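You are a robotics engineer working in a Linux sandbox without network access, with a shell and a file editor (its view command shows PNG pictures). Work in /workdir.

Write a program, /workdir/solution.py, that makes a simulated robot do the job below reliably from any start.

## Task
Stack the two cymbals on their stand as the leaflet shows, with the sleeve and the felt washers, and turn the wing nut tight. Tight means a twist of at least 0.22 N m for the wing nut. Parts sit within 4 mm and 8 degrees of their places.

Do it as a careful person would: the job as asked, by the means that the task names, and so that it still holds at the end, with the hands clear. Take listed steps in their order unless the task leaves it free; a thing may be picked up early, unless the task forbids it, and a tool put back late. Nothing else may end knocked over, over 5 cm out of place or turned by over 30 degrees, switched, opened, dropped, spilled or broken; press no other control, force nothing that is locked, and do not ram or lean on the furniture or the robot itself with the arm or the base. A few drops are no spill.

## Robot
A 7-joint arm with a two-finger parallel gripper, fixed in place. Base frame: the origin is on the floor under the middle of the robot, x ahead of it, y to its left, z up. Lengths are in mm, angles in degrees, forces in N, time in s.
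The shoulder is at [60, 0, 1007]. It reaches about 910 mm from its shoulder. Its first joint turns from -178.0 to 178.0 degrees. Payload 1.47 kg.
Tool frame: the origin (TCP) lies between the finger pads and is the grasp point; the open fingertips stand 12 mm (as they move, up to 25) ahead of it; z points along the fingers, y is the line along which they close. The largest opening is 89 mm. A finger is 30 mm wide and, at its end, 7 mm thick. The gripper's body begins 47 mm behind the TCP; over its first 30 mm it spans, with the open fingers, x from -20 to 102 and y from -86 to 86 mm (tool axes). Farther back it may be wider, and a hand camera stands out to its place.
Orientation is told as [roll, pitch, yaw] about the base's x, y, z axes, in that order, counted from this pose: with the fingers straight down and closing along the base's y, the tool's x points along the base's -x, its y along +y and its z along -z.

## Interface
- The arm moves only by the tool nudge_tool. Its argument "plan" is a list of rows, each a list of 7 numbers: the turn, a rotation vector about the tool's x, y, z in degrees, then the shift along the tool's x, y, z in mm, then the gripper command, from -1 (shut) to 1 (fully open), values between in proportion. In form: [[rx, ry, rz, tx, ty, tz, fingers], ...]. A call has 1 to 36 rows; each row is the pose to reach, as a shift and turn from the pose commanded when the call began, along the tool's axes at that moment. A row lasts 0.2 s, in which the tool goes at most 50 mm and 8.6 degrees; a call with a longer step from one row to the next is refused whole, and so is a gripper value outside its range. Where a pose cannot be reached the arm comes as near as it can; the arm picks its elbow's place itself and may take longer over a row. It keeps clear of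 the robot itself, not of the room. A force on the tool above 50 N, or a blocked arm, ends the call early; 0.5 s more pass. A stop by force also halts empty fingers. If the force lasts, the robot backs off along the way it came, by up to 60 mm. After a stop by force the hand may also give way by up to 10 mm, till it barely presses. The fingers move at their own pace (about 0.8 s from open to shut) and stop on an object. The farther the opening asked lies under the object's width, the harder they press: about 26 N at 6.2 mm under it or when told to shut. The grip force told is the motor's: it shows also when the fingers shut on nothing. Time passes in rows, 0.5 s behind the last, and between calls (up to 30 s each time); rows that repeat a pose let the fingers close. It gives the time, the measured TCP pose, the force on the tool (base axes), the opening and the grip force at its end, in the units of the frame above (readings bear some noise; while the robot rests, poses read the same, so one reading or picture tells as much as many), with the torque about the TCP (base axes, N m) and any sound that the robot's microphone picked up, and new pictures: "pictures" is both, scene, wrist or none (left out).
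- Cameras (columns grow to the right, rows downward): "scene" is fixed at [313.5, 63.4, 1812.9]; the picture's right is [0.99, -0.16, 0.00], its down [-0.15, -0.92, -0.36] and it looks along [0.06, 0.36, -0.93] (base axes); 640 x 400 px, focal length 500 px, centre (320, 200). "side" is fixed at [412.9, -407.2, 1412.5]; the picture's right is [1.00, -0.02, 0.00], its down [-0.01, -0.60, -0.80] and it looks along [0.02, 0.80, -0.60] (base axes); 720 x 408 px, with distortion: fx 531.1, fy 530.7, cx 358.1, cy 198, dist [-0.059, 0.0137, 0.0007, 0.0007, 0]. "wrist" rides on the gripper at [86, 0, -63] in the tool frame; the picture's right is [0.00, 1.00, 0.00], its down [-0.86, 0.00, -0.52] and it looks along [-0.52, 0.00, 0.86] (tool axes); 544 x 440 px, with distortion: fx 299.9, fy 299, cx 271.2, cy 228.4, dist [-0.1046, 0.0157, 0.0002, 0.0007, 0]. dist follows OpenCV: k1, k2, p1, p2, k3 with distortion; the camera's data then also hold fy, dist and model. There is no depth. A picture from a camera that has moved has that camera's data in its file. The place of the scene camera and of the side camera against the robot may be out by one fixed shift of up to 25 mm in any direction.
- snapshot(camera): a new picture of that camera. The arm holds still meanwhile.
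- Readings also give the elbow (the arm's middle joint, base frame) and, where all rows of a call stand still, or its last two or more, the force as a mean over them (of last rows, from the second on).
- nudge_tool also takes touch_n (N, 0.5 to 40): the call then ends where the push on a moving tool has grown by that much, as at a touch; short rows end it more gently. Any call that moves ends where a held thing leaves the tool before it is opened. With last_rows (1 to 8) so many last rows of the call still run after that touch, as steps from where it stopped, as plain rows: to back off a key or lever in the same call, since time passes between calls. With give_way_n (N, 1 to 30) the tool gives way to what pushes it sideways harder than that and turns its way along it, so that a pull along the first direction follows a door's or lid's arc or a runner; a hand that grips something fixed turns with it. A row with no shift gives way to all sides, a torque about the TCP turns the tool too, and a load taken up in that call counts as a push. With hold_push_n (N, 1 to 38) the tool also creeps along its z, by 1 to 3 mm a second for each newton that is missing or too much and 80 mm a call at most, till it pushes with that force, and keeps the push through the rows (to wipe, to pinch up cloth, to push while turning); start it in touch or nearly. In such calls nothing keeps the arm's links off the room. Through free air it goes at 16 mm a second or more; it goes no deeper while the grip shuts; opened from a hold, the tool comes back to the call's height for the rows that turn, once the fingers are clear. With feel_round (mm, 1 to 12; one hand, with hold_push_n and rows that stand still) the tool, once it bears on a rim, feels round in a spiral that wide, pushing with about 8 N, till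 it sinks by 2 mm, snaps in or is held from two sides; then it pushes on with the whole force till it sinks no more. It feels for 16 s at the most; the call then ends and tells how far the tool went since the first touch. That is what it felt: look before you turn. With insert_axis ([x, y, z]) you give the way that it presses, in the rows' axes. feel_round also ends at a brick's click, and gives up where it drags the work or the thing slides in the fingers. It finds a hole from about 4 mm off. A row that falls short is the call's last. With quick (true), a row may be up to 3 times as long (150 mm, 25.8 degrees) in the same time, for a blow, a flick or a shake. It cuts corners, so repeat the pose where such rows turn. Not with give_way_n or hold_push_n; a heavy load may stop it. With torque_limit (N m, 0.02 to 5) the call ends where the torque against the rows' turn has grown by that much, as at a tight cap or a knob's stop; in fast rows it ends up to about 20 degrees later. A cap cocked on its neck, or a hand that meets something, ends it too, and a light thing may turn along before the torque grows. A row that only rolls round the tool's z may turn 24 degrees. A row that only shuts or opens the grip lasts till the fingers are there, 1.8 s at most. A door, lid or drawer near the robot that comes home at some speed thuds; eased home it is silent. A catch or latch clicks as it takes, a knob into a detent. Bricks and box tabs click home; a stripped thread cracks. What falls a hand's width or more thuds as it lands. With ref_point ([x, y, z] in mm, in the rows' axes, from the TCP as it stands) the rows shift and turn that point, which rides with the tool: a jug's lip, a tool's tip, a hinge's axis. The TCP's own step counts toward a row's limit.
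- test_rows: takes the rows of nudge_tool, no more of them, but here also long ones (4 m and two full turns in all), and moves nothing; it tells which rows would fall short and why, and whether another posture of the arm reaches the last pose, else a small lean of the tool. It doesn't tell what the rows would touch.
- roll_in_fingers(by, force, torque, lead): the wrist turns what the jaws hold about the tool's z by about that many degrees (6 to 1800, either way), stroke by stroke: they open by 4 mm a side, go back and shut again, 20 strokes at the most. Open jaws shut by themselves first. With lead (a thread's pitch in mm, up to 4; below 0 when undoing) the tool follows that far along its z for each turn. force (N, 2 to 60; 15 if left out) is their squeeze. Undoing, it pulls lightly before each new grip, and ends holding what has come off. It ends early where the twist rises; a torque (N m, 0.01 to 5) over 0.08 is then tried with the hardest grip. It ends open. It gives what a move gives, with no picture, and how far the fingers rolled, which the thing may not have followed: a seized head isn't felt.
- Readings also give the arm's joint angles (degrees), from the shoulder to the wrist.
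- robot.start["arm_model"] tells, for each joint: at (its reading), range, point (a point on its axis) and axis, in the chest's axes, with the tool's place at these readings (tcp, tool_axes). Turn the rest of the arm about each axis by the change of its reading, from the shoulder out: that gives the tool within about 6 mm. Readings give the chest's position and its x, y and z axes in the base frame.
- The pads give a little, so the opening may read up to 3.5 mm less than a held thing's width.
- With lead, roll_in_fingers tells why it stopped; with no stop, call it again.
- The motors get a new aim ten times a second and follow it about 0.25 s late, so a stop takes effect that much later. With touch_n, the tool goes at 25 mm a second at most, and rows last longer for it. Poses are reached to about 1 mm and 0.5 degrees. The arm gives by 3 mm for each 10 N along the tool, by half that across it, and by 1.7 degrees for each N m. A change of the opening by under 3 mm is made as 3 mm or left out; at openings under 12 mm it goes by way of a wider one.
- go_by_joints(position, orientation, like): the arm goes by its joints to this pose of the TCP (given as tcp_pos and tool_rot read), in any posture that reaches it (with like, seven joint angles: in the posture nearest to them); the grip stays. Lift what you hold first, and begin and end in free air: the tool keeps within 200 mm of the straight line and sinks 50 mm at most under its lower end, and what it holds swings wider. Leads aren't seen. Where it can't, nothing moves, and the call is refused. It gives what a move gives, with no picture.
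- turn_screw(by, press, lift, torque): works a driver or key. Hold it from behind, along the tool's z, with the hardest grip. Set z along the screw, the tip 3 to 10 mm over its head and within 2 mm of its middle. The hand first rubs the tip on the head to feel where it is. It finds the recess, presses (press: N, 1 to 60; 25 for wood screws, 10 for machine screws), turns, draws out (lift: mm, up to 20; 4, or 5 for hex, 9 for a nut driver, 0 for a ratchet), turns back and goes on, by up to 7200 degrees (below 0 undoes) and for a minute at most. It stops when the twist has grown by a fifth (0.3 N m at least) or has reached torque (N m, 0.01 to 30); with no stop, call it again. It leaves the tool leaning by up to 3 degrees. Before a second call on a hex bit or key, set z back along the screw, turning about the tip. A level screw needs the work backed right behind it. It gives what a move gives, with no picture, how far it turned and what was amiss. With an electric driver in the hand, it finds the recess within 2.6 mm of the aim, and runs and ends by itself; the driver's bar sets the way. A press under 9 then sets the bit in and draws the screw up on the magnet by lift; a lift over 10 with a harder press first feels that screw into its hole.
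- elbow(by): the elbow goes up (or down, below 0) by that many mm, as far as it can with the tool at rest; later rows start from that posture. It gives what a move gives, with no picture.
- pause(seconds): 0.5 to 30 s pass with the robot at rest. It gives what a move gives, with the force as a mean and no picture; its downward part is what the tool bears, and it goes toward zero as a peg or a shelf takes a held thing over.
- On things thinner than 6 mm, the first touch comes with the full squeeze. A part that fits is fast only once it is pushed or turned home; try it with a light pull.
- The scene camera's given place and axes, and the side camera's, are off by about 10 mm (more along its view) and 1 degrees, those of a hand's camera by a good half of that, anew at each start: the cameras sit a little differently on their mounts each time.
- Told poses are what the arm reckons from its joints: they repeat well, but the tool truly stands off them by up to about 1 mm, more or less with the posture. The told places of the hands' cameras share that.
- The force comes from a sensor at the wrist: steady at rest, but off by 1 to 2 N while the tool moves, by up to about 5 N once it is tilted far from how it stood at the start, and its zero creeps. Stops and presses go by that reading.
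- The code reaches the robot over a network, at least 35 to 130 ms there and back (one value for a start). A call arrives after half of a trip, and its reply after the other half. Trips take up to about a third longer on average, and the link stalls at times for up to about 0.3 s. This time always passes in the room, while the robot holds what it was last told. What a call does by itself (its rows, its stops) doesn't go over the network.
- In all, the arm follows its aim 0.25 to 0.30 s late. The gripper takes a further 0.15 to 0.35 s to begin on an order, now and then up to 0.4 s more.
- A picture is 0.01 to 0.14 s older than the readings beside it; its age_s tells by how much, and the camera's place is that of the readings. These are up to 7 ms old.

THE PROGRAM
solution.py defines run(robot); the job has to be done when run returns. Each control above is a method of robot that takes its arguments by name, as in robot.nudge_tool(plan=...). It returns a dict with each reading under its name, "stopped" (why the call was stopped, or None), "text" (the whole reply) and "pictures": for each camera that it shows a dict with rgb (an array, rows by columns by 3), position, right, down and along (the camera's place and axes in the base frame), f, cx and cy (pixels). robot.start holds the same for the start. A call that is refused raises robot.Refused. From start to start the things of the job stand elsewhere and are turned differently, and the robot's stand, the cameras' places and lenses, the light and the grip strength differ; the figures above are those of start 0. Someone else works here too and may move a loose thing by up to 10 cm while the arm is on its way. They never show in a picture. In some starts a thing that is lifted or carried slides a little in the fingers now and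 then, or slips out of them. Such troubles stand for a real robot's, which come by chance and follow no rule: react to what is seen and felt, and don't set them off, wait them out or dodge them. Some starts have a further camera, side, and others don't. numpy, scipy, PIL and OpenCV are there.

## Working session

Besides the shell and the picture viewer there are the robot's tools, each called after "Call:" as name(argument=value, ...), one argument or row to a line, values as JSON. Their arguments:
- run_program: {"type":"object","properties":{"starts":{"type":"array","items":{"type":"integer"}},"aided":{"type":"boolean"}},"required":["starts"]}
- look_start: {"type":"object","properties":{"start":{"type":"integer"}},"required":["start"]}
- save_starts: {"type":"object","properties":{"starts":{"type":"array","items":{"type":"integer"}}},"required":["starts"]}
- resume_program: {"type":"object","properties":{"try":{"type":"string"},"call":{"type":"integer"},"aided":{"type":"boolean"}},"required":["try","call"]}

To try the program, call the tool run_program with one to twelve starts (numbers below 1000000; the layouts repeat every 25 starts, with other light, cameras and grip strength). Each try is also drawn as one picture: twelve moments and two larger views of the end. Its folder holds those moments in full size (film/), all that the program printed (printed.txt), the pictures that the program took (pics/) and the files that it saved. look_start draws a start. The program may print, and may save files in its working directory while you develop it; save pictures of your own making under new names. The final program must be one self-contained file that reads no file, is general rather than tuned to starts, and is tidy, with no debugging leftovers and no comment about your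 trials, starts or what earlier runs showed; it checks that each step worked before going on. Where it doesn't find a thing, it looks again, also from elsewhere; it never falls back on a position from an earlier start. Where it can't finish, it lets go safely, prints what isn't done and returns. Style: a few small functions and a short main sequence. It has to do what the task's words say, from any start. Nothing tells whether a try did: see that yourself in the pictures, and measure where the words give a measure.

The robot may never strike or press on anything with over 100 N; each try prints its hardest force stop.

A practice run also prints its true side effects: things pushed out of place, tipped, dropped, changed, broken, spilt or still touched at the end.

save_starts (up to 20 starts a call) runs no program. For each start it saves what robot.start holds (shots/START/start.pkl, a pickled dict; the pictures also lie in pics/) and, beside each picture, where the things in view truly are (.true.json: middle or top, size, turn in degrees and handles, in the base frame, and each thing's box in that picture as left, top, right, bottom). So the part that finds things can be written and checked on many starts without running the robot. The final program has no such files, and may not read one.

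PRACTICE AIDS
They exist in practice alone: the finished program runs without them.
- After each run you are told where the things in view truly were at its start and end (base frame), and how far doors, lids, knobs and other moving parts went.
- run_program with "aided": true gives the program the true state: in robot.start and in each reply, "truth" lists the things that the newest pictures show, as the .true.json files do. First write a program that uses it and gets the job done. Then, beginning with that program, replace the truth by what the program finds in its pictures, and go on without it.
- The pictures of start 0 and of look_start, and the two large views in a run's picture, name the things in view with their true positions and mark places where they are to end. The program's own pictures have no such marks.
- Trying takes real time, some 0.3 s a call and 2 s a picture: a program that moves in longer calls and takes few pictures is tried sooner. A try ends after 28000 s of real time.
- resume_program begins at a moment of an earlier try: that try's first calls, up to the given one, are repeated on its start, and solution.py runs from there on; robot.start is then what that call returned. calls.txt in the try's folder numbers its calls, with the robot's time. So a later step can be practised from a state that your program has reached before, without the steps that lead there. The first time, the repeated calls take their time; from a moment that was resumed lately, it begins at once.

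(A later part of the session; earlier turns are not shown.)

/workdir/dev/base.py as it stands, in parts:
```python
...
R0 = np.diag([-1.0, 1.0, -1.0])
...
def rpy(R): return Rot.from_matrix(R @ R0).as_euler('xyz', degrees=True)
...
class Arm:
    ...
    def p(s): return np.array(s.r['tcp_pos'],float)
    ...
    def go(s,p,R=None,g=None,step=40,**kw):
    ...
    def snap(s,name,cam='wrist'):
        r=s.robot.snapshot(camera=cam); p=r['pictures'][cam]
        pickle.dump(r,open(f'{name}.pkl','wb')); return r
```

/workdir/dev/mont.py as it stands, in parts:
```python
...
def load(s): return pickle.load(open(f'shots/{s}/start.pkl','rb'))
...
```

Call:
run_program(
  starts=[0],
  aided=true,
)

```text
start 0: the program ran to its end; ended at 33 s after 24 calls; force stops 0; side effects: none; picture: runs/005_start0/film.png
truly, at the start (base frame, mm): cymbal stand middle [528.0, 413.0, 823.0], turned -41.0 degrees; cymbal sleeve middle [711.0, 77.0, 771.0], turned 22.0 degrees; red felt washer middle [197.0, 593.0, 755.0], turned 12.0 degrees; large cymbal middle [337.0, 641.0, 800.0], turned -42.0 degrees; black felt washer middle [114.0, 669.0, 746.0], turned 46.0 degrees; small cymbal middle [783.0, 238.0, 801.0], turned -49.0 degrees; black felt washer middle [309.0, 438.0, 752.0], turned -60.0 degrees; wing nut middle [665.0, 113.0, 761.0], turned 20.0 degrees; felt board middle [307.0, 608.0, 779.0], turned -42.0 degrees
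truly, at the end (base frame, mm): cymbal stand middle [528.0, 413.0, 823.0], turned -41.0 degrees; cymbal sleeve middle [711.0, 77.0, 771.0], turned 22.0 degrees; red felt washer middle [197.0, 593.0, 755.0], turned 12.0 degrees; large cymbal middle [337.0, 641.0, 800.0], turned -42.0 degrees; black felt washer middle [114.0, 669.0, 746.0], turned 46.0 degrees; small cymbal middle [783.0, 238.0, 801.0], turned -49.0 degrees; black felt washer middle [309.0, 438.0, 752.0], turned -60.0 degrees; wing nut middle [665.0, 113.0, 761.0], turned 20.0 degrees; cymbal board middle [741.0, 202.0, 779.0], turned -49.0 degrees; blue synth plug middle [973.0, 187.0, 747.0], turned -45.0 degrees; blue synth plug middle [990.0, 170.0, 747.0], turned -45.0 degrees; green synth plug middle [1005.0, 155.0, 747.0], turned -45.0 degrees; green synth plug middle [1023.0, 137.0, 747.0], turned -45.0 degrees; blue synth lead middle [1063.0, 261.0, 742.0]; green synth lead middle [1096.0, 228.0, 742.0]
go [ 400  300 1100] -> [400.7, 299.2, 1099.6] [-0.1, 0.0, 0.3] None [0.0, -0.1, 0.0]
go [504.7 393.4 925.4] -> [504.3, 394.3, 926.1] [-0.4, -50.8, 40.4] None [-0.2, -1.4, 1.3]
go [ 504.3  394.3 1046.1] -> [503.9, 393.2, 1045.9] [-0.1, -50.8, 40.0] None [-0.3, -1.4, 1.3]
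go [307.  558.7 863.5] -> [307.8, 559.2, 863.4] [0.0, -53.8, 70.2] None [0.3, -1.5, 2.0]
go [ 307.8  559.2 1063.4] -> [308.1, 559.4, 1063.9] [-0.1, -53.7, 70.2] None [0.4, -1.5, 2.0]
go [199.5 607.3 811.3] -> [200.0, 607.7, 811.8] [0.3, 1.4, 79.8] None [0.1, 0.0, 0.2]
go [ 200.   607.7 1051.8] -> [197.7, 607.2, 1051.2] [0.2, 1.4, 79.8] None [0.1, 0.1, 0.0]
go [ 500  150 1080] -> [457.0, 216.3, 1074.5] [0.2, 1.5, 79.6] None [0.4, 0.0, 0.3]
go [727.6 199.2 862.8] -> [466.9, 215.8, 1065.1] [-0.4, -0.8, 77.8] None [0.0, 0.0, -0.1]
go [ 466.9  215.8 1165.1] -> [465.8, 215.4, 1086.0] [0.1, -0.8, 77.4] None [-0.3, -0.3, 0.3]
go [691.7  88.2 837.4] -> [692.3, 87.3, 837.9] [0.0, -46.9, -30.0] None [0.7, -0.7, -0.5]
go [692.3  87.3 897.9] -> [692.3, 87.8, 898.1] [0.0, -46.9, -29.9] None [0.3, -0.7, -0.1]
go [664.7 113.4 833.3] -> [664.6, 112.4, 833.4] [-0.2, -43.8, -50.2] None [1.2, -0.2, -0.8]
go [664.6 112.4 893.4] -> [664.8, 113.1, 893.1] [-0.2, -43.8, -50.0] None [1.2, -0.5, -0.8]
go [684.4 120.1 823.3] -> [684.6, 119.6, 823.8] [0.3, 11.3, 20.3] None [0.4, 0.3, -0.2]
go [737.   86.5 848.4] -> [702.6, 107.7, 832.5] [-0.3, 14.9, 19.7] None [0.6, 0.2, -0.4]
```

```bash
cd /workdir; python3 - <<'E'
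import pickle,cv2,numpy as np
d='runs/005_start0/'
L=lambda n: pickle.load(open(d+n+'.pkl','rb'))['pictures']['wrist']['rgb'][::-1,::-1,::-1]
u=lambda n: cv2.resize(L(n)[60:400,70:470],None,fx=1.6,fy=1.6,interpolation=cv2.INTER_CUBIC)
cv2.imwrite('dev/v2.png',np.vstack([np.hstack([u('stand'),u('large'),u('red')]),np.hstack([u('nut'),u('sleeve'),u('nut2')])]))
E
```

```text
(no output)
```

View /workdir/dev/v2.png

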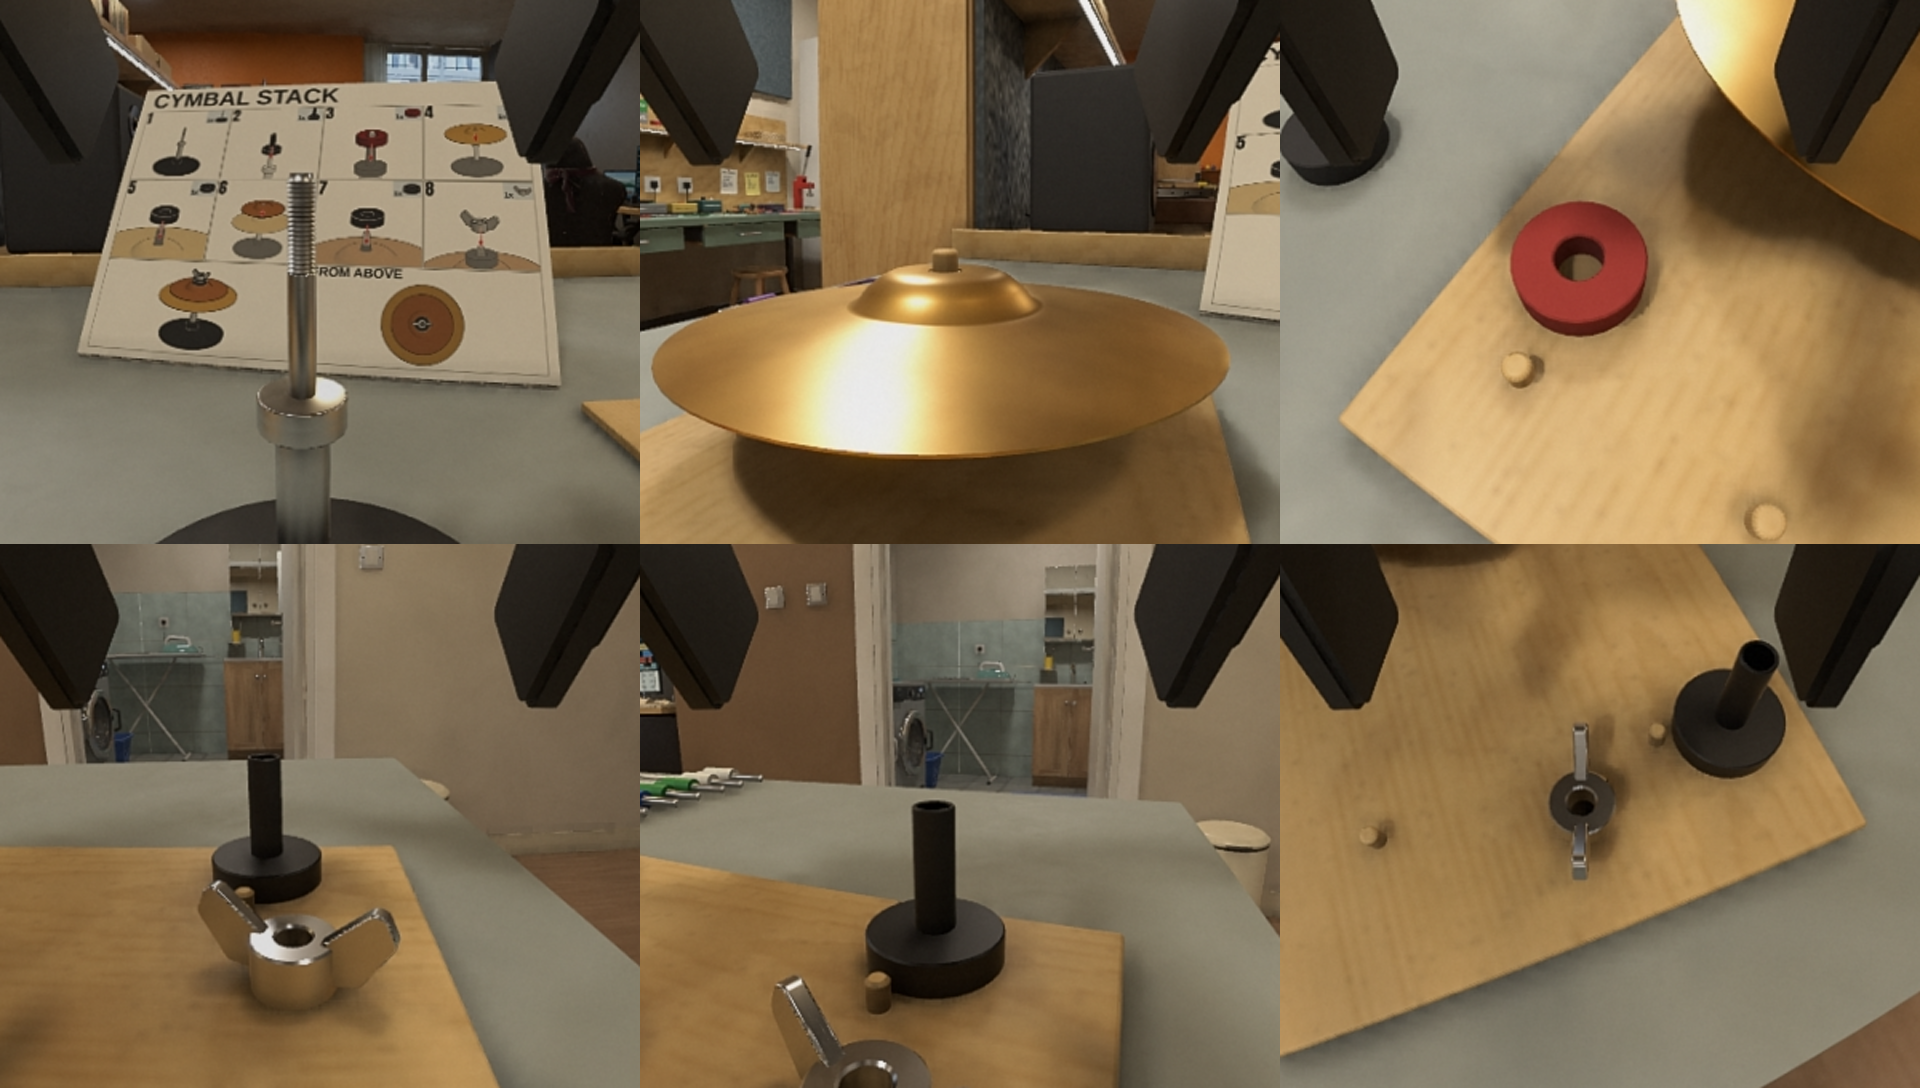

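```bash
cd /workdir; cat > dev/meas.py <<'E'
import pickle,cv2,numpy as np
def ray(p,uv):
    K=np.array([[p['f'],0,p['cx']],[0,p.get('fy',p['f']),p['cy']],[0,0,1]])
    n=cv2.undistortPoints(np.array(uv,float).reshape(-1,1,2),K,np.array(p.get('dist',np.zeros(5)))).reshape(-1,2)
    return np.c_[n,np.ones(len(n))]@np.array([p['right'],p['down'],p['along']])
def rect(p,c,w,z0,z1,s):
    "resample on the vertical plane through c that faces the camera"
    a=np.array(c[:2])-p['position'][:2]; a/=np.linalg.norm(a); u=np.array([a[1],-a[0],0])
    X,Z=np.meshgrid(np.arange(-w,w,1/s),np.arange(z1,z0,-1/s))
    P=np.array([c[0],c[1],0])+X[...,None]*u+Z[...,None]*np.array([0,0,1])
    q=(P-p['position'])@np.array([p['right'],p['down'],p['along']]).T
    x,y=q[...,0]/q[...,2],q[...,1]/q[...,2]; r=x*x+y*y; k=p['dist']; f=1+k[0]*r+k[1]*r*r
    im=cv2.remap(p['rgb'][:,:,::-1],(x*f*p['f']+p['cx']).astype('f4'),(y*f*p['fy']+p['cy']).astype('f4'),cv2.INTER_CUBIC)
    im=(255*(im/255.)**.7).astype('u1')
    for z in range(int(np.ceil(z0/5))*5,int(z1)+1,5):
        yy=int((z1-z)*s); cv2.line(im,(0,yy),(25,yy),(0,255,0)); cv2.putText(im,str(z),(28,yy+4),0,.4,(0,255,0))
        for x in range(-int(w//5)*5,int(w),5): cv2.circle(im,(int((x+w)*s),yy),1,(0,255,255) if x else (0,0,255),-1)
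    return im
if __name__=='__main__':
    d='runs/005_start0/'
    L=lambda n: pickle.load(open(d+n+'.pkl','rb'))['pictures']['wrist']
    for n in ['stand','large','nut','sleeve']: print(n,L(n)['position'])
    a=rect(L('stand'),[528,413],25,825,915,10); b=rect(L('large'),[337,641],45,785,830,15)
    c=rect(L('nut'),[665,113],33.75,735,780,10); e=rect(L('sleeve'),[711,77],33.75,740,800,10)[:450]
    r=np.vstack([b[:675-225+0+0][:450] if 0 else b[112:562],np.hstack([c[:450,:675],e[:,:675]])])
    cv2.imwrite('dev/v.png',np.hstack([a[:900],r[:900]]))
E
python3 dev/meas.py
```

```text
stand [425.5 327.6 899.1]
large [273.8 463.1 831.3]
nut [597.2 194.  819.3]
sleeve [601.9 139.4 818.1]
```

View /workdir/dev/v.png

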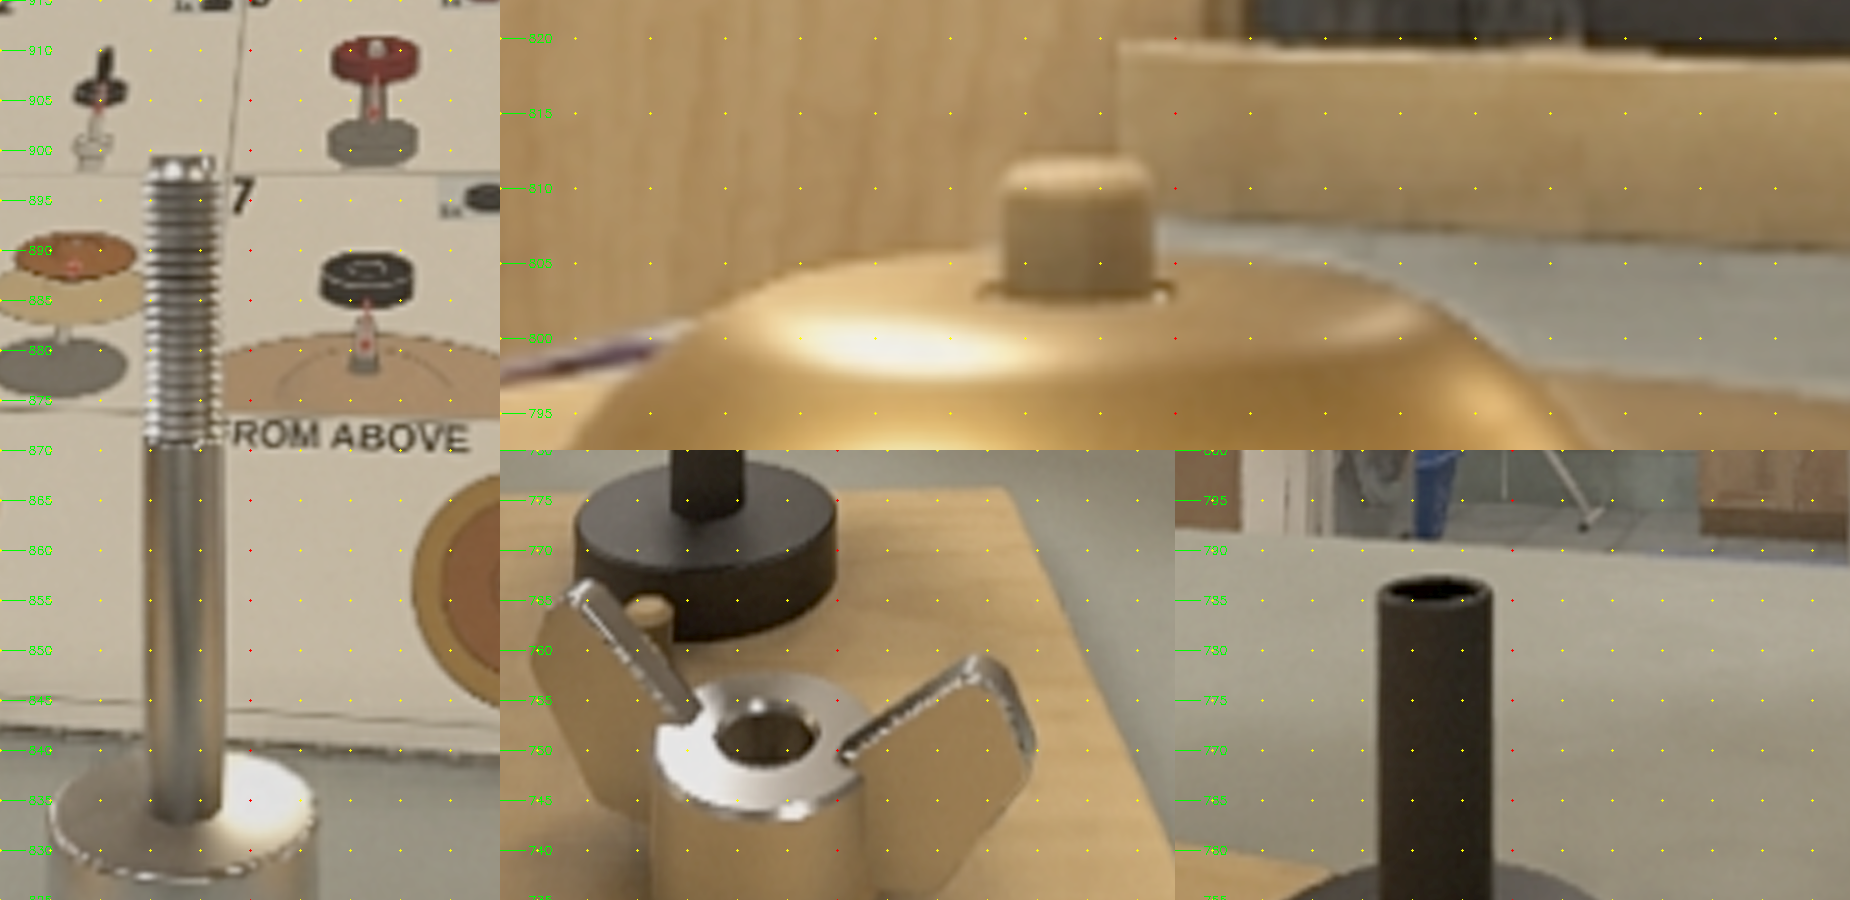

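```bash
cd /workdir; cat >> dev/base.py <<'E'
def down(yaw,tilt=0,az=0):
    "fingers down, camera toward yaw, tips leaning out toward az"
    a=np.radians(az)
    return Rot.from_rotvec(np.radians(tilt)*np.array([np.sin(a),-np.cos(a),0])).as_matrix()@Rot.from_euler('z',yaw+180,degrees=True).as_matrix()@R0
def azi(p): return np.degrees(np.arctan2(p[1],p[0]-60))
def grip(a,g,n=2):
    a.g=g; a.r=a.robot.nudge_tool(plan=[[0,0,0,0,0,0,g]]*n); print('grip',g,a.r['gripper_width'],a.r['grasp_force'],a.r['contact_force'],a.r['moment'],a.r['tcp_pos']); return a.r
def tru(r,name): return [t for t in r['truth'] if t['name']==name]
E
cat > dev/explore1.py <<'E'
def run(robot):
    a=Arm(robot)
    T={t['name']:np.array(t['centre']) for t in robot.start['truth']}
    c=T['large cymbal']; az=azi(c)
    a.r=robot.go_by_joints(position=[420,200,1000],orientation=list(rpy(down(30))),like=[30,0,0,90,0,90,0]); print(a.r['text'])
    a.go([420,200,800],down(30))
    for g in (1,.75,.5,.25,0,-.25,-.5,-.75,-1):
        grip(a,g); a.go([420,200,772],down(30)); a.snap(f'f{g}')
        a.go([420,200,745],down(30),step=2,touch_n=3); r=robot.pause(seconds=.5); print('touch',g,r['gripper_width'],r['tcp_pos'],r['contact_force']); a.r=r
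        a.go([420,200,785],down(30))
    a.go([420,200,980],g=1)
    a.go([c[0],c[1],900],down(az))
    for z in (822,819,817):
        grip(a,.7); a.go([c[0],c[1],z],down(az)); a.go([c[0],c[1],z],down(az))
        grip(a,.2); a.snap(f'g{z}')
        a.go([c[0],c[1],z+6],down(az),step=2); r=a.snap(f'h{z}'); print(r['gripper_width'],r['grasp_force'],tru(r,'large cymbal'))
        a.go([c[0],c[1],z+1],down(az),step=2)
E
cat dev/base.py dev/explore1.py > solution.py
```

```text
(no output)
```

Call:
run_program(
  starts=[4],
  aided=true,
)

```text
start 4: the program crashed; ended at 71 s after 65 calls; force stops 0; side effects: none; picture: runs/006_start4/film.png
truly, at the start (base frame, mm): cymbal stand middle [553.0, 239.0, 823.0], turned -29.0 degrees; cymbal sleeve middle [596.0, 67.0, 762.0], turned 88.0 degrees; red felt washer middle [135.0, 433.0, 751.0], turned -98.0 degrees; large cymbal middle [355.0, 488.0, 800.0], turned -43.0 degrees; black felt washer middle [205.0, 563.0, 746.0], turned -39.0 degrees; small cymbal middle [794.0, 63.0, 801.0], turned -46.0 degrees; black felt washer middle [240.0, 331.0, 755.0], turned -81.0 degrees; wing nut middle [679.0, -13.0, 761.0], turned -71.0 degrees; felt board middle [324.0, 455.0, 779.0], turned -43.0 degrees
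truly, at the end (base frame, mm): cymbal stand middle [553.0, 239.0, 823.0], turned -29.0 degrees; cymbal sleeve middle [596.0, 67.0, 762.0], turned 88.0 degrees; red felt washer middle [135.0, 433.0, 751.0], turned -98.0 degrees; large cymbal middle [355.0, 489.0, 800.0], turned -46.0 degrees; black felt washer middle [205.0, 563.0, 746.0], turned -39.0 degrees; small cymbal middle [794.0, 63.0, 801.0], turned -46.0 degrees; black felt washer middle [240.0, 331.0, 755.0], turned -81.0 degrees; wing nut middle [679.0, -13.0, 761.0], turned -71.0 degrees; felt board middle [324.0, 455.0, 779.0], turned -43.0 degrees; red synth plug middle [328.0, 690.0, 747.0], turned -45.0 degrees; red synth plug middle [311.0, 707.0, 747.0], turned -45.0 degrees; yellow synth plug middle [296.0, 722.0, 747.0], turned -45.0 degrees; yellow synth plug middle [278.0, 740.0, 747.0], turned -45.0 degrees; purple synth plug middle [263.0, 755.0, 747.0], turned -45.0 degrees; red synth lead middle [402.0, 781.0, 742.0]; purple synth plug middle [246.0, 773.0, 747.0], turned -45.0 degrees
 765.3] [0.2, 0.1, -149.8] stopped in row 5: the force on the tool changed by as much as was asked; the commanded pose now lies on the row's line, as far along as the tool got [-0.3, 0.1, 0.2]
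touch -0.5 21.8 [420.2, 200.5, 765.3] [-0.5, 0.1, -0.2]
go [420 200 785] -> [420.3, 200.4, 785.5] [-0.4, 0.0, -150.2] None [0.3, 0.3, -0.6]
grip -0.75 10.9 0.1 [0.2, 0.3, -0.5] [-0.05, 0.04, 0.0] [420.2, 199.8, 785.3]
go [420 200 772] -> [419.8, 199.7, 772.0] [0.1, -0.1, -150.1] None [-0.5, -0.3, 0.0]
go [420 200 745] -> [420.3, 200.0, 765.3] [0.1, 0.0, -150.1] stopped in row 6: the force on the tool changed by as much as was asked; the commanded pose now lies on the row's line, as far along as the tool got [-0.5, 0.3, 0.4]
touch -0.75 10.9 [420.2, 200.0, 765.3] [-0.3, 0.2, -0.1]
go [420 200 785] -> [419.9, 200.5, 785.1] [0.1, 0.0, -150.1] None [0.2, 0.1, -0.5]
grip -1 0.0 22.4 [0.3, 0.1, -0.4] [-0.02, 0.05, 0.0] [420.0, 200.4, 785.2]
go [420 200 772] -> [419.9, 199.9, 771.8] [-0.3, 0.1, -149.7] None [0.0, 0.2, -0.5]
go [420 200 745] -> [419.5, 199.7, 764.5] [-0.2, 0.0, -149.8] stopped in row 5: the force on the tool changed by as much as was asked; the commanded pose now lies on the row's line, as far along as the tool got [-0.1, 0.4, 0.1]
touch -1 0.0 [419.5, 199.7, 764.5] [-0.1, 0.4, 0.1]
go [420 200 785] -> [419.9, 200.0, 784.6] [0.2, 0.3, -150.3] None [0.0, 0.3, -0.9]
go [420 200 980] -> [420.7, 200.5, 980.6] [0.3, 0.3, -150.2] None [0.2, 0.1, 0.1]
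go [355. 488. 900.] -> [354.2, 488.0, 899.9] [-0.3, -0.2, -121.3] None [-0.3, -0.1, -0.3]
grip 0.7 76.0 0.0 [-0.2, 0.0, -0.1] [0.0, -0.02, 0.0] [354.0, 487.8, 900.0]
go [355. 488. 822.] -> [355.0, 487.6, 821.9] [-0.1, 0.2, -120.8] None [-0.1, 0.0, -0.7]
go [355. 488. 822.] -> [355.4, 488.5, 822.3] [0.1, -0.2, -121.3] None [0.0, 0.2, -0.1]
grip 0.2 53.4 0.1 [0.0, -0.2, 0.0] [0.03, 0.01, 0.0] [355.8, 489.7, 828.2]
go [355. 488. 828.] -> [355.9, 487.8, 828.2] [0.0, -0.2, -121.1] None [0.0, 0.1, -0.7]
Traceback (most recent call last):
  File "solution.py", line 58, in run
    a.go([c[0],c[1],z+6],down(az),step=2); r=a.snap(f'h{z}'); print(r['gripper_width'],r['grasp_force'],tru(r,'large cymbal'))
                                                                    ~^^^^^^^^^^^^^^^^^
KeyError: 'gripper_width'
```

```bash
cd /workdir; head -12 runs/006_start4/printed.txt; grep -E "^touch" runs/006_start4/printed.txt; python3 - <<'E'
import pickle,cv2,numpy as np
d='runs/006_start4/'
print(pickle.load(open(d+'f1.pkl','rb')).keys())
L=lambda n: pickle.load(open(d+n+'.pkl','rb'))['pictures']['wrist']['rgb'][:,:,::-1]
g=lambda n:(255*(L(n)/255.)**.6).astype('u1')
cv2.imwrite('dev/v2.png',np.vstack([np.hstack([g('f1'),g('f0'),g('f-0.5')]),np.hstack([g('f-1'),g('g822'),g('h822')])]))
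E
```

```text
time_s: 2.6
tcp_pos: [420.0, 199.9, 999.8]
tool_rot: [0.0, 0.2, -150.1]
contact_force: [0.1, 0.0, -0.5]
moment: [0.0, 0.03, 0.01]
gripper_width: 88.9
grasp_force: 0.0
joint angles: [31.2, -12.3, -2.0, 124.6, -0.4, 67.6, -0.4]
elbow: [50.7, -6.8, 1304.1]
chest position: [-0.0, -0.3, 1006.8]
chest axes: [[1.0, -0.0001, 0.0001], [0.0001, 1.0, 0.0], [-0.0001, 0.0, 1.0]]
go [420 200 800] -> [419.3, 199.7, 800.5] [0.0, -0.1, -150.0] None [0.0, 0.0, 0.0]
touch 1 88.9 [419.9, 199.8, 752.4] [0.2, 0.2, -0.2]
touch 0.75 78.0 [419.6, 199.7, 756.8] [0.0, 0.3, 0.1]
touch 0.5 66.7 [419.7, 200.0, 759.7] [-0.2, -0.1, -0.1]
touch 0.25 56.2 [420.1, 200.4, 762.2] [-0.1, -0.1, 0.1]
touch 0 44.1 [419.9, 200.5, 763.9] [-0.1, 0.3, -0.4]
touch -0.25 32.8 [420.0, 200.6, 765.0] [-0.1, 0.2, -0.5]
touch -0.5 21.8 [420.2, 200.5, 765.3] [-0.5, 0.1, -0.2]
touch -0.75 10.9 [420.2, 200.0, 765.3] [-0.3, 0.2, -0.1]
touch -1 0.0 [419.5, 199.7, 764.5] [-0.1, 0.4, 0.1]
dict_keys(['stopped', 'text', 'taken', 'truth', 'pictures'])
```

View /workdir/dev/v2.png

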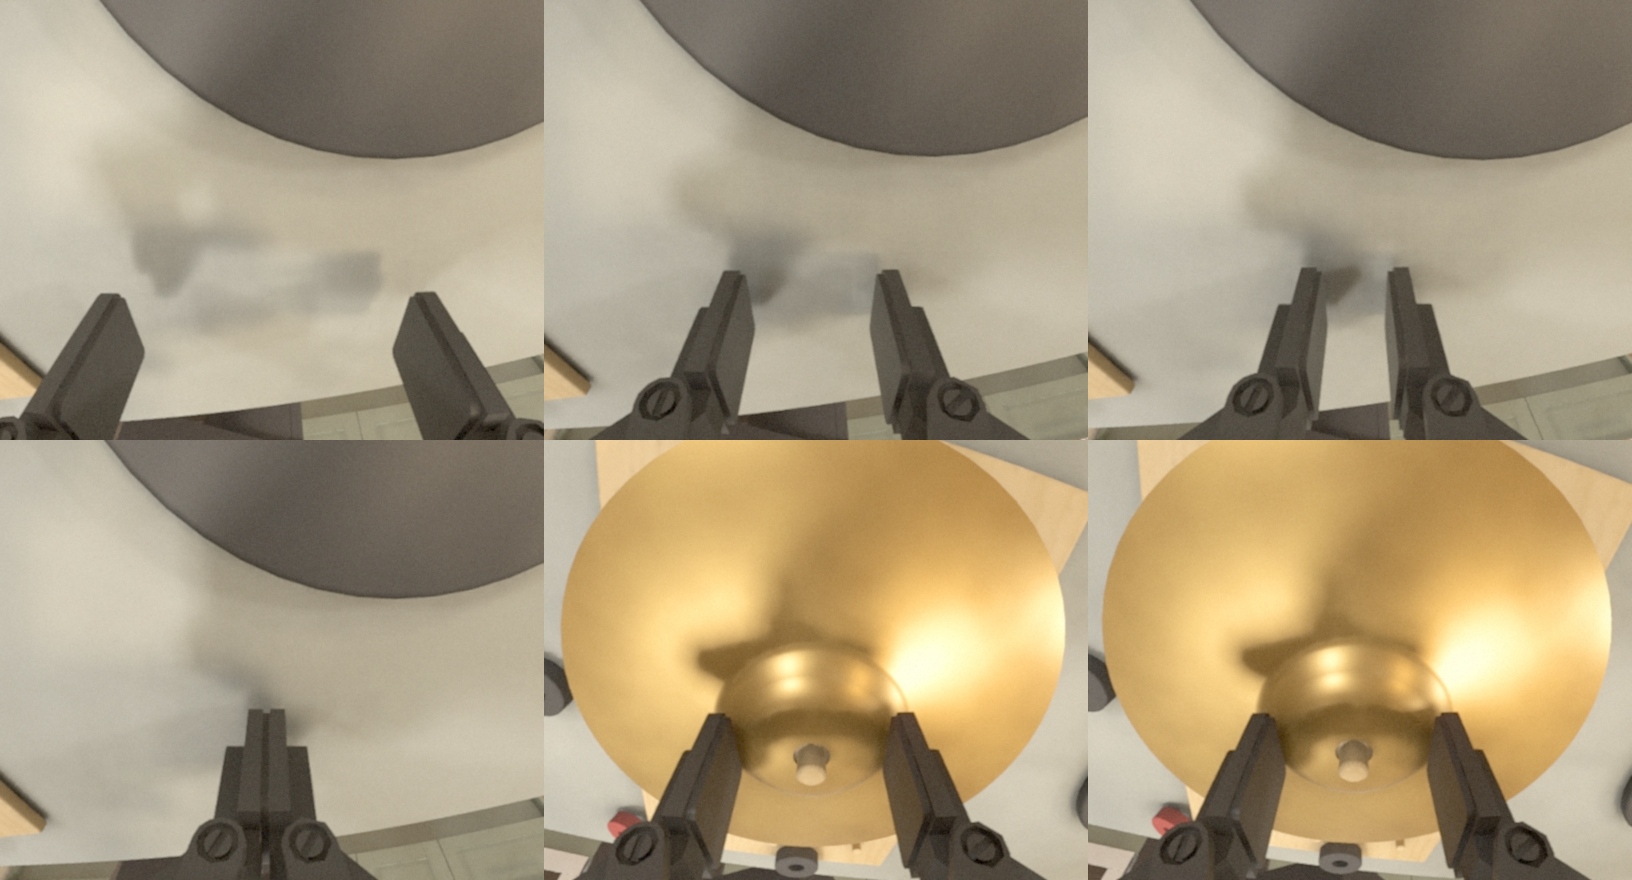

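```bash
cd /workdir; cat > dev/explore1.py <<'E'
def run(robot):
    a=Arm(robot)
    T={t['name']:np.array(t['centre']) for t in robot.start['truth']}
    c=T['large cymbal']; az=azi(c)
    a.r=robot.go_by_joints(position=[c[0],c[1],950],orientation=list(rpy(down(az))),like=[az,0,0,90,0,90,0])
    for k,(w,w2,hp) in enumerate([(72,55,0),(70,0,0),(70,50,10),(66,58,25)]):
        grip(a,w/44.45-1); a.go([c[0],c[1],835],down(az)); a.go([c[0],c[1],805],down(az),step=2,touch_n=2)
        a.g=w2/44.45-1
        a.r=robot.nudge_tool(plan=[[0,0,0,0,0,0,a.g]]*6,**({'hold_push_n':hp} if hp else {})); print(a.r['text'][:330])
        a.go(a.p+[0,0,5],down(az),step=1); r=a.snap(f'h{k}'); print(a.r['gripper_width'],a.r['grasp_force'],tru(r,'large cymbal'))
        a.go(a.p+[0,0,-4],down(az),step=1); grip(a,.8); a.go([c[0],c[1],840],down(az))
E
cat dev/base.py dev/explore1.py > solution.py
```

```text
(no output)
```

Call:
run_program(
  starts=[4],
  aided=true,
)

```text
start 4: the program ran to its end; ended at 60 s after 37 calls; force stops 1, the hardest at 50 N; side effects: none; picture: runs/007_start4/film.png
truly, at the start (base frame, mm): cymbal stand middle [553.0, 239.0, 823.0], turned -29.0 degrees; cymbal sleeve middle [596.0, 67.0, 762.0], turned 88.0 degrees; red felt washer middle [135.0, 433.0, 751.0], turned -98.0 degrees; large cymbal middle [355.0, 488.0, 800.0], turned -43.0 degrees; black felt washer middle [205.0, 563.0, 746.0], turned -39.0 degrees; small cymbal middle [794.0, 63.0, 801.0], turned -46.0 degrees; black felt washer middle [240.0, 331.0, 755.0], turned -81.0 degrees; wing nut middle [679.0, -13.0, 761.0], turned -71.0 degrees; felt board middle [324.0, 455.0, 779.0], turned -43.0 degrees
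truly, at the end (base frame, mm): cymbal stand middle [553.0, 239.0, 823.0], turned -29.0 degrees; cymbal sleeve middle [596.0, 67.0, 762.0], turned 88.0 degrees; red felt washer middle [136.0, 434.0, 751.0], turned -97.0 degrees; large cymbal middle [354.0, 491.0, 800.0], turned -46.0 degrees; black felt washer middle [205.0, 563.0, 746.0], turned -39.0 degrees; small cymbal middle [794.0, 63.0, 801.0], turned -46.0 degrees; black felt washer middle [237.0, 335.0, 755.0], turned -81.0 degrees; wing nut middle [679.0, -13.0, 761.0], turned -71.0 degrees; felt board middle [321.0, 458.0, 779.0], turned -44.0 degrees; red synth plug middle [328.0, 690.0, 747.0], turned -45.0 degrees; red synth plug middle [311.0, 707.0, 747.0], turned -45.0 degrees; yellow synth plug middle [296.0, 722.0, 747.0], turned -45.0 degrees; yellow synth plug middle [278.0, 740.0, 747.0], turned -45.0 degrees; purple synth plug middle [263.0, 755.0, 747.0], turned -45.0 degrees; red synth lead middle [402.0, 781.0, 742.0]; purple synth plug middle [246.0, 773.0, 747.0], turned -45.0 degrees
0.0] [355.2, 487.3, 840.6]
go [355. 488. 835.] -> [354.6, 488.5, 835.5] [0.1, 0.1, -121.5] None [0.2, 0.2, -0.5]
go [355. 488. 805.] -> [354.2, 487.8, 818.7] [0.2, -0.4, -120.9] stopped in row 11: the force on the tool changed by as much as was asked; the commanded pose now lies on the row's line, as far along as the tool got [-0.5, 0.0, 0.3]
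time_s: 40.0
tcp_pos: [353.1, 491.0, 828.1]
tool_rot: [0.0, 0.1, -120.6]
contact_force: [-3.4, 0.3, 9.6]
mean force: [-2.9, -0.33, 8.82]
moment: [-0.1, 0.04, -0.03]
gripper_width: 50.3
grasp_force: 10.3
joint angles: [40.9, 30.2, 20.9, 102.0, -13.5, 50.2, 8.6]
elbow: [191.2, 137.9, 1235.8]
joints allow a turn about the tool's z 
go [353.1 491.  833.1] -> [353.8, 490.9, 830.0] [0.0, -0.1, -120.9] stopped in row 2: the held thing left the tool; the commanded pose is now the measured one [0.2, 0.1, -0.8]
49.9 0.1 [{'name': 'large cymbal', 'centre': [353.0, 491.0, 800.0], 'size': [200.0, 200.0, 22.0], 'yaw': -46.0, 'tilt': 0, 'foot_top_z': [789.0, 811.0]}]
go [353.8 490.9 826. ] -> [354.0, 491.9, 828.5] [0.0, 0.1, -120.8] None [-0.3, 0.0, 1.6]
grip 0.8 80.3 0.1 [0.0, 0.3, -0.5] [-0.05, 0.0, 0.01] [353.8, 491.7, 826.9]
go [355. 488. 840.] -> [355.0, 488.0, 839.4] [0.0, 0.0, -121.3] None [-0.3, 0.3, -0.5]
grip 0.48481439820022487 66.3 0.0 [0.2, 0.2, -0.6] [-0.03, 0.03, 0.0] [355.2, 488.1, 839.9]
go [355. 488. 835.] -> [354.1, 487.8, 835.3] [0.1, 0.1, -121.3] None [0.0, 0.2, -0.2]
go [355. 488. 805.] -> [354.8, 487.9, 820.7] [0.0, 0.0, -121.3] stopped in row 9: the force on the tool changed by as much as was asked; the commanded pose now lies on the row's line, as far along as the tool got [-0.3, 0.0, 0.3]
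time_s: 52.3
tcp_pos: [354.1, 491.3, 819.9]
tool_rot: [-0.3, 0.4, -121.1]
contact_force: [-5.2, -3.7, 18.4]
mean force: [-5.5, -4.34, 16.98]
moment: [-0.16, 0.14, -0.08]
gripper_width: 63.6
grasp_force: 19.3
joint angles: [40.9, 31.0, 20.7, 102.4, -13.6, 48.8, 8.9]
elbow: [193.9, 140.0, 1233.1]
joints allow a turn about the tool
go [354.1 491.3 824.9] -> [353.9, 491.6, 821.1] [0.3, 0.1, -121.1] None [-3.9, -0.4, 11.7]
61.6 14.3 [{'name': 'large cymbal', 'centre': [354.0, 491.0, 800.0], 'size': [200.0, 200.0, 22.0], 'yaw': -46.0, 'tilt': 0, 'foot_top_z': [789.0, 811.0]}]
go [353.9 491.6 817.1] -> [354.1, 491.5, 821.4] [0.0, 0.1, -121.0] None [-5.8, -4.0, 18.2]
grip 0.8 80.0 0.0 [-0.1, 0.1, -0.6] [-0.02, -0.02, 0.0] [354.5, 491.5, 824.2]
go [355. 488. 840.] -> [355.9, 485.2, 825.5] [0.1, -0.4, -121.6] None [-0.2, 0.2, -0.1]
```

```bash
cd /workdir; cat runs/007_start4/printed.txt | cut -c1-190 | grep -v -E "^(time_s|tool_rot|moment|joint|elbow|chest)"
```

```text
grip 0.6197975253093362 72.2 0.2 [0.0, 0.0, -0.7] [0.0, 0.0, 0.0] [354.7, 488.0, 950.3]
go [355. 488. 835.] -> [355.9, 488.8, 835.9] [0.0, -0.1, -121.1] None [0.0, 0.2, -0.4]
go [355. 488. 805.] -> [355.9, 488.1, 817.1] [0.0, -0.1, -121.1] stopped in row 11: the force on the tool changed by as much as was asked; the commanded pose now lies on the row's line, as f
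tcp_pos: [355.8, 489.6, 824.4]
contact_force: [-2.1, -3.2, 12.3]
mean force: [-0.56, -1.21, 7.69]
gripper_width: 56.9
grasp_force: 12.8
go [355.8 489.6 829.4] -> [356.0, 489.8, 827.7] [0.0, 0.4, -121.3] stopped in row 3: the held thing left the tool; the commanded pose is now the measured one [-0.9, -1.9, 4.4]
51.1 3.2 [{'name': 'large cymbal', 'centre': [355.0, 489.0, 800.0], 'size': [200.0, 200.0, 22.0], 'yaw': -46.0, 'tilt': 0, 'foot_top_z': [789.0, 811.0]}]
go [356.  489.8 823.7] -> [356.1, 490.5, 824.8] [0.2, 0.0, -121.3] None [-1.0, -1.8, 4.8]
grip 0.8 80.3 0.1 [0.1, 0.0, -0.2] [0.0, 0.01, 0.0] [356.1, 490.5, 825.1]
go [355. 488. 840.] -> [354.6, 487.4, 836.9] [-0.1, 0.0, -120.8] None [-0.1, 0.2, -0.7]
grip 0.5748031496062991 70.6 0.1 [-0.2, 0.4, -0.2] [-0.06, -0.04, 0.01] [355.0, 487.2, 837.0]
go [355. 488. 835.] -> [354.1, 488.5, 833.9] [-0.2, 0.0, -121.3] None [0.3, 0.1, -0.5]
go [355. 488. 805.] -> [355.5, 488.2, 817.7] [0.2, 0.1, -121.3] stopped in row 11: the force on the tool changed by as much as was asked; the commanded pose now lies on the row's line, as fa
tcp_pos: [354.7, 492.1, 836.5]
contact_force: [2.5, -2.9, 0.7]
mean force: [-2.69, -3.29, 15.86]
gripper_width: 9.8
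grasp_force: 28.0
go [354.7 492.1 841.5] -> [353.0, 494.0, 839.5] [-0.1, 0.5, -121.1] None [0.3, 0.0, -5.3]
9.8 28.0 [{'name': 'large cymbal', 'centre': [352.0, 491.0, 803.0], 'size': [200.0, 200.0, 22.0], 'yaw': -48.0, 'tilt': 1, 'foot_top_z': [790.0, 815.0]}]
go [353.  494.  835.5] -> [353.7, 494.6, 836.4] [0.1, 0.0, -121.0] None [0.4, 0.5, -4.4]
grip 0.8 79.6 0.0 [0.2, -0.1, -0.5] [0.01, 0.02, 0.0] [353.7, 494.3, 836.4]
go [355. 488. 840.] -> [354.0, 488.5, 840.7] [-0.4, -0.1, -121.4] None [0.2, 0.2, -0.4]
grip 0.5748031496062991 69.4 0.1 [0.2, 0.1, -0.4] [0.0, 0.03, 0.0] [355.2, 487.3, 840.6]
go [355. 488. 835.] -> [354.6, 488.5, 835.5] [0.1, 0.1, -121.5] None [0.2, 0.2, -0.5]
go [355. 488. 805.] -> [354.2, 487.8, 818.7] [0.2, -0.4, -120.9] stopped in row 11: the force on the tool changed by as much as was asked; the commanded pose now lies on the row's line, as f
tcp_pos: [353.1, 491.0, 828.1]
contact_force: [-3.4, 0.3, 9.6]
mean force: [-2.9, -0.33, 8.82]
gripper_width: 50.3
grasp_force: 10.3
go [353.1 491.  833.1] -> [353.8, 490.9, 830.0] [0.0, -0.1, -120.9] stopped in row 2: the held thing left the tool; the commanded pose is now the measured one [0.2, 0.1, -0.8]
49.9 0.1 [{'name': 'large cymbal', 'centre': [353.0, 491.0, 800.0], 'size': [200.0, 200.0, 22.0], 'yaw': -46.0, 'tilt': 0, 'foot_top_z': [789.0, 811.0]}]
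go [353.8 490.9 826. ] -> [354.0, 491.9, 828.5] [0.0, 0.1, -120.8] None [-0.3, 0.0, 1.6]
grip 0.8 80.3 0.1 [0.0, 0.3, -0.5] [-0.05, 0.0, 0.01] [353.8, 491.7, 826.9]
go [355. 488. 840.] -> [355.0, 488.0, 839.4] [0.0, 0.0, -121.3] None [-0.3, 0.3, -0.5]
grip 0.48481439820022487 66.3 0.0 [0.2, 0.2, -0.6] [-0.03, 0.03, 0.0] [355.2, 488.1, 839.9]
go [355. 488. 835.] -> [354.1, 487.8, 835.3] [0.1, 0.1, -121.3] None [0.0, 0.2, -0.2]
go [355. 488. 805.] -> [354.8, 487.9, 820.7] [0.0, 0.0, -121.3] stopped in row 9: the force on the tool changed by as much as was asked; the commanded pose now lies on the row's line, as far
tcp_pos: [354.1, 491.3, 819.9]
contact_force: [-5.2, -3.7, 18.4]
mean force: [-5.5, -4.34, 16.98]
gripper_width: 63.6
grasp_force: 19.3
go [354.1 491.3 824.9] -> [353.9, 491.6, 821.1] [0.3, 0.1, -121.1] None [-3.9, -0.4, 11.7]
61.6 14.3 [{'name': 'large cymbal', 'centre': [354.0, 491.0, 800.0], 'size': [200.0, 200.0, 22.0], 'yaw': -46.0, 'tilt': 0, 'foot_top_z': [789.0, 811.0]}]
go [353.9 491.6 817.1] -> [354.1, 491.5, 821.4] [0.0, 0.1, -121.0] None [-5.8, -4.0, 18.2]
grip 0.8 80.0 0.0 [-0.1, 0.1, -0.6] [-0.02, -0.02, 0.0] [354.5, 491.5, 824.2]
go [355. 488. 840.] -> [355.9, 485.2, 825.5] [0.1, -0.4, -121.6] None [-0.2, 0.2, -0.1]
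```

```bash
cd /workdir; cat > dev/base.py <<'E'
import numpy as np, cv2, pickle
from scipy.spatial.transform import Rotation as Rot
R0 = np.diag([-1.0, 1.0, -1.0]); UP=np.array([0,0,1.])
def rot_of(r): return Rot.from_euler('xyz', r['tool_rot'], degrees=True).as_matrix() @ R0
def rpy(R): return Rot.from_matrix(R @ R0).as_euler('xyz', degrees=True)
def unit(v): v=np.asarray(v,float); return v/np.linalg.norm(v)
def rv(v): return Rot.from_rotvec(v,degrees=True).as_matrix()
def lg(R): return Rot.from_matrix(R).as_rotvec(degrees=True)
def hd(a): return np.array([np.cos(np.radians(a)),np.sin(np.radians(a)),0])
def down(yaw,tilt=0,az=0): return rv(tilt*hd(az-90))@rv(UP*(yaw+180))@R0
def level(h,pitch):
    z=rv(pitch*hd(h+90))@hd(h); x=hd(h-90); return np.c_[x,np.cross(z,x),z]
def azi(p): return np.degrees(np.arctan2(p[1],p[0]-60))
def tip(w): return np.sqrt(55**2-(w/2-9)**2)-29.7
def tru(r,name): return [t for t in r['truth'] if t['name']==name]
class Arm:
    def __init__(s, robot):
        s.robot=robot; s.w=89; s.take(robot.start,True)
    def take(s,r,sync=False):
        s.r=r; s.p=np.array(r['tcp_pos'],float); s.R=rot_of(r); s.F=np.array(r.get('mean force',r['contact_force']))
        if sync: s.pc,s.Rc=s.p,s.R
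    def path(s,pts,step=40,turn=8,say='',**kw):
        rows=[]; p0,Q0=s.pc,s.Rc
        for p,R,w in pts:
            p=np.asarray(p,float); a=lg(Q0.T@R); n=int(max(1,np.ceil(np.linalg.norm(p-p0)/step),np.ceil(np.linalg.norm(a)/turn)))
            s.w=s.w if w is None else w
            rows+=[(p0+(p-p0)*k/n,Q0@rv(a*k/n),s.w) for k in range(1,n+1)]; p0,Q0=p,R
        for i in range(0,len(rows),36):
            r=s.robot.nudge_tool(plan=[[*lg(s.Rc.T@R),*(s.Rc.T@(p-s.pc)),min(1,w/44.45-1)] for p,R,w in rows[i:i+36]],**kw)
            s.pc,s.Rc=rows[i:i+36][-1][:2]; s.take(r,bool(r['stopped']) or 'hold_push_n' in kw)
            if r['stopped']: break
        print(say,np.round(p0,1),'err',np.round(s.p-p0,1),np.round(lg(s.R@Q0.T),1),'F',r['contact_force'],'M',r['moment'],'w',r['gripper_width'],r['grasp_force'],'J',np.round(r['joint angles']).astype(int),(r['stopped'] or '')[:60])
        return r
    def go(s,p,R=None,w=None,**kw): return s.path([(p,s.Rc if R is None else R,w)],**kw)
    def fine(s,p,R,**kw):
        s.go(p,R,**kw); s.pc,s.Rc=s.p,s.R; return s.go(p,R,**kw)
    def grip(s,w,n=2,**kw): return s.path([(s.pc,s.Rc,w)]*n,say='grip',**kw)
    def joints(s,p,R,like):
        s.take(s.robot.go_by_joints(position=list(map(float,p)),orientation=list(rpy(R)),like=like),True); s.pc,s.Rc=np.array(p,float),R
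    def snap(s,name,cam='wrist'):
        r=s.robot.snapshot(camera=cam); r['reading']={k:v for k,v in s.r.items() if k!='pictures'}
        pickle.dump(r,open(f'{name}.pkl','wb')); return r
E
cat > dev/explore1.py <<'E'
def rim_pose(c,rad,drop,h,theta,phi,w,depth=28):
    T=rv(theta*hd(h+90)); pivot=c+12*hd(h)
    rim=pivot+T@(-(rad+12)*hd(h)-drop*UP); R=level(h,phi)
    return rim+R@[0,-w/2,depth-tip(w)],R,w
def run(robot):
    a=Arm(robot)
    T={t['name']:np.array(t['centre']) for t in robot.start['truth']}
    c=T['large cymbal']+[0,0,10]; az=azi(c)
    a.joints(np.r_[60,0,1000]+420*hd(az-15),down(az-15),[az,0,0,90,0,90,0])
    for k in range(3): a.grip(89)
    for k in range(6): a.go(a.pc+[.3,0,0])
    for k in range(4): a.go(a.pc+[0,5*(-1)**k,0])
    h=az+28
    p,R,w=rim_pose(c,100,21,h,0,33,34); p=p-R[:,1]*-5
    a.go(p-R[:,2]*60+UP*100,R,34); a.go(p-R[:,2]*50); a.fine(p-R[:,2]*40,R); a.snap('a')
    a.go(p,step=5,touch_n=4); a.snap('b'); a.snap('b2','side')
    a.path([rim_pose(c,100,21,h,16*k,33-23*k,34-20*k) for k in np.linspace(0,1,7)]); print(tru(a.snap('c'),'large cymbal')); a.snap('c2','side')
    p,R,_=rim_pose(c,100,21,h,16,10,1.5); a.go(p,R,0); a.grip(0,4); print(tru(a.snap('d'),'large cymbal'))
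    a.go(p+UP*25,step=3); print(tru(a.snap('e'),'large cymbal'))
    a.go(p+UP*150,level(h,0)); a.grip(0,4); print(tru(a.snap('f'),'large cymbal')); a.snap('f2','side')
    s=T['cymbal stand']; h=azi(s)+45
    a.go(np.r_[s[:2],930]-100*hd(h),level(h,0));  print(tru(a.snap('g'),'large cymbal')); a.snap('g2','side')
E
cat dev/base.py dev/explore1.py > solution.py
```

```text
(no output)
```

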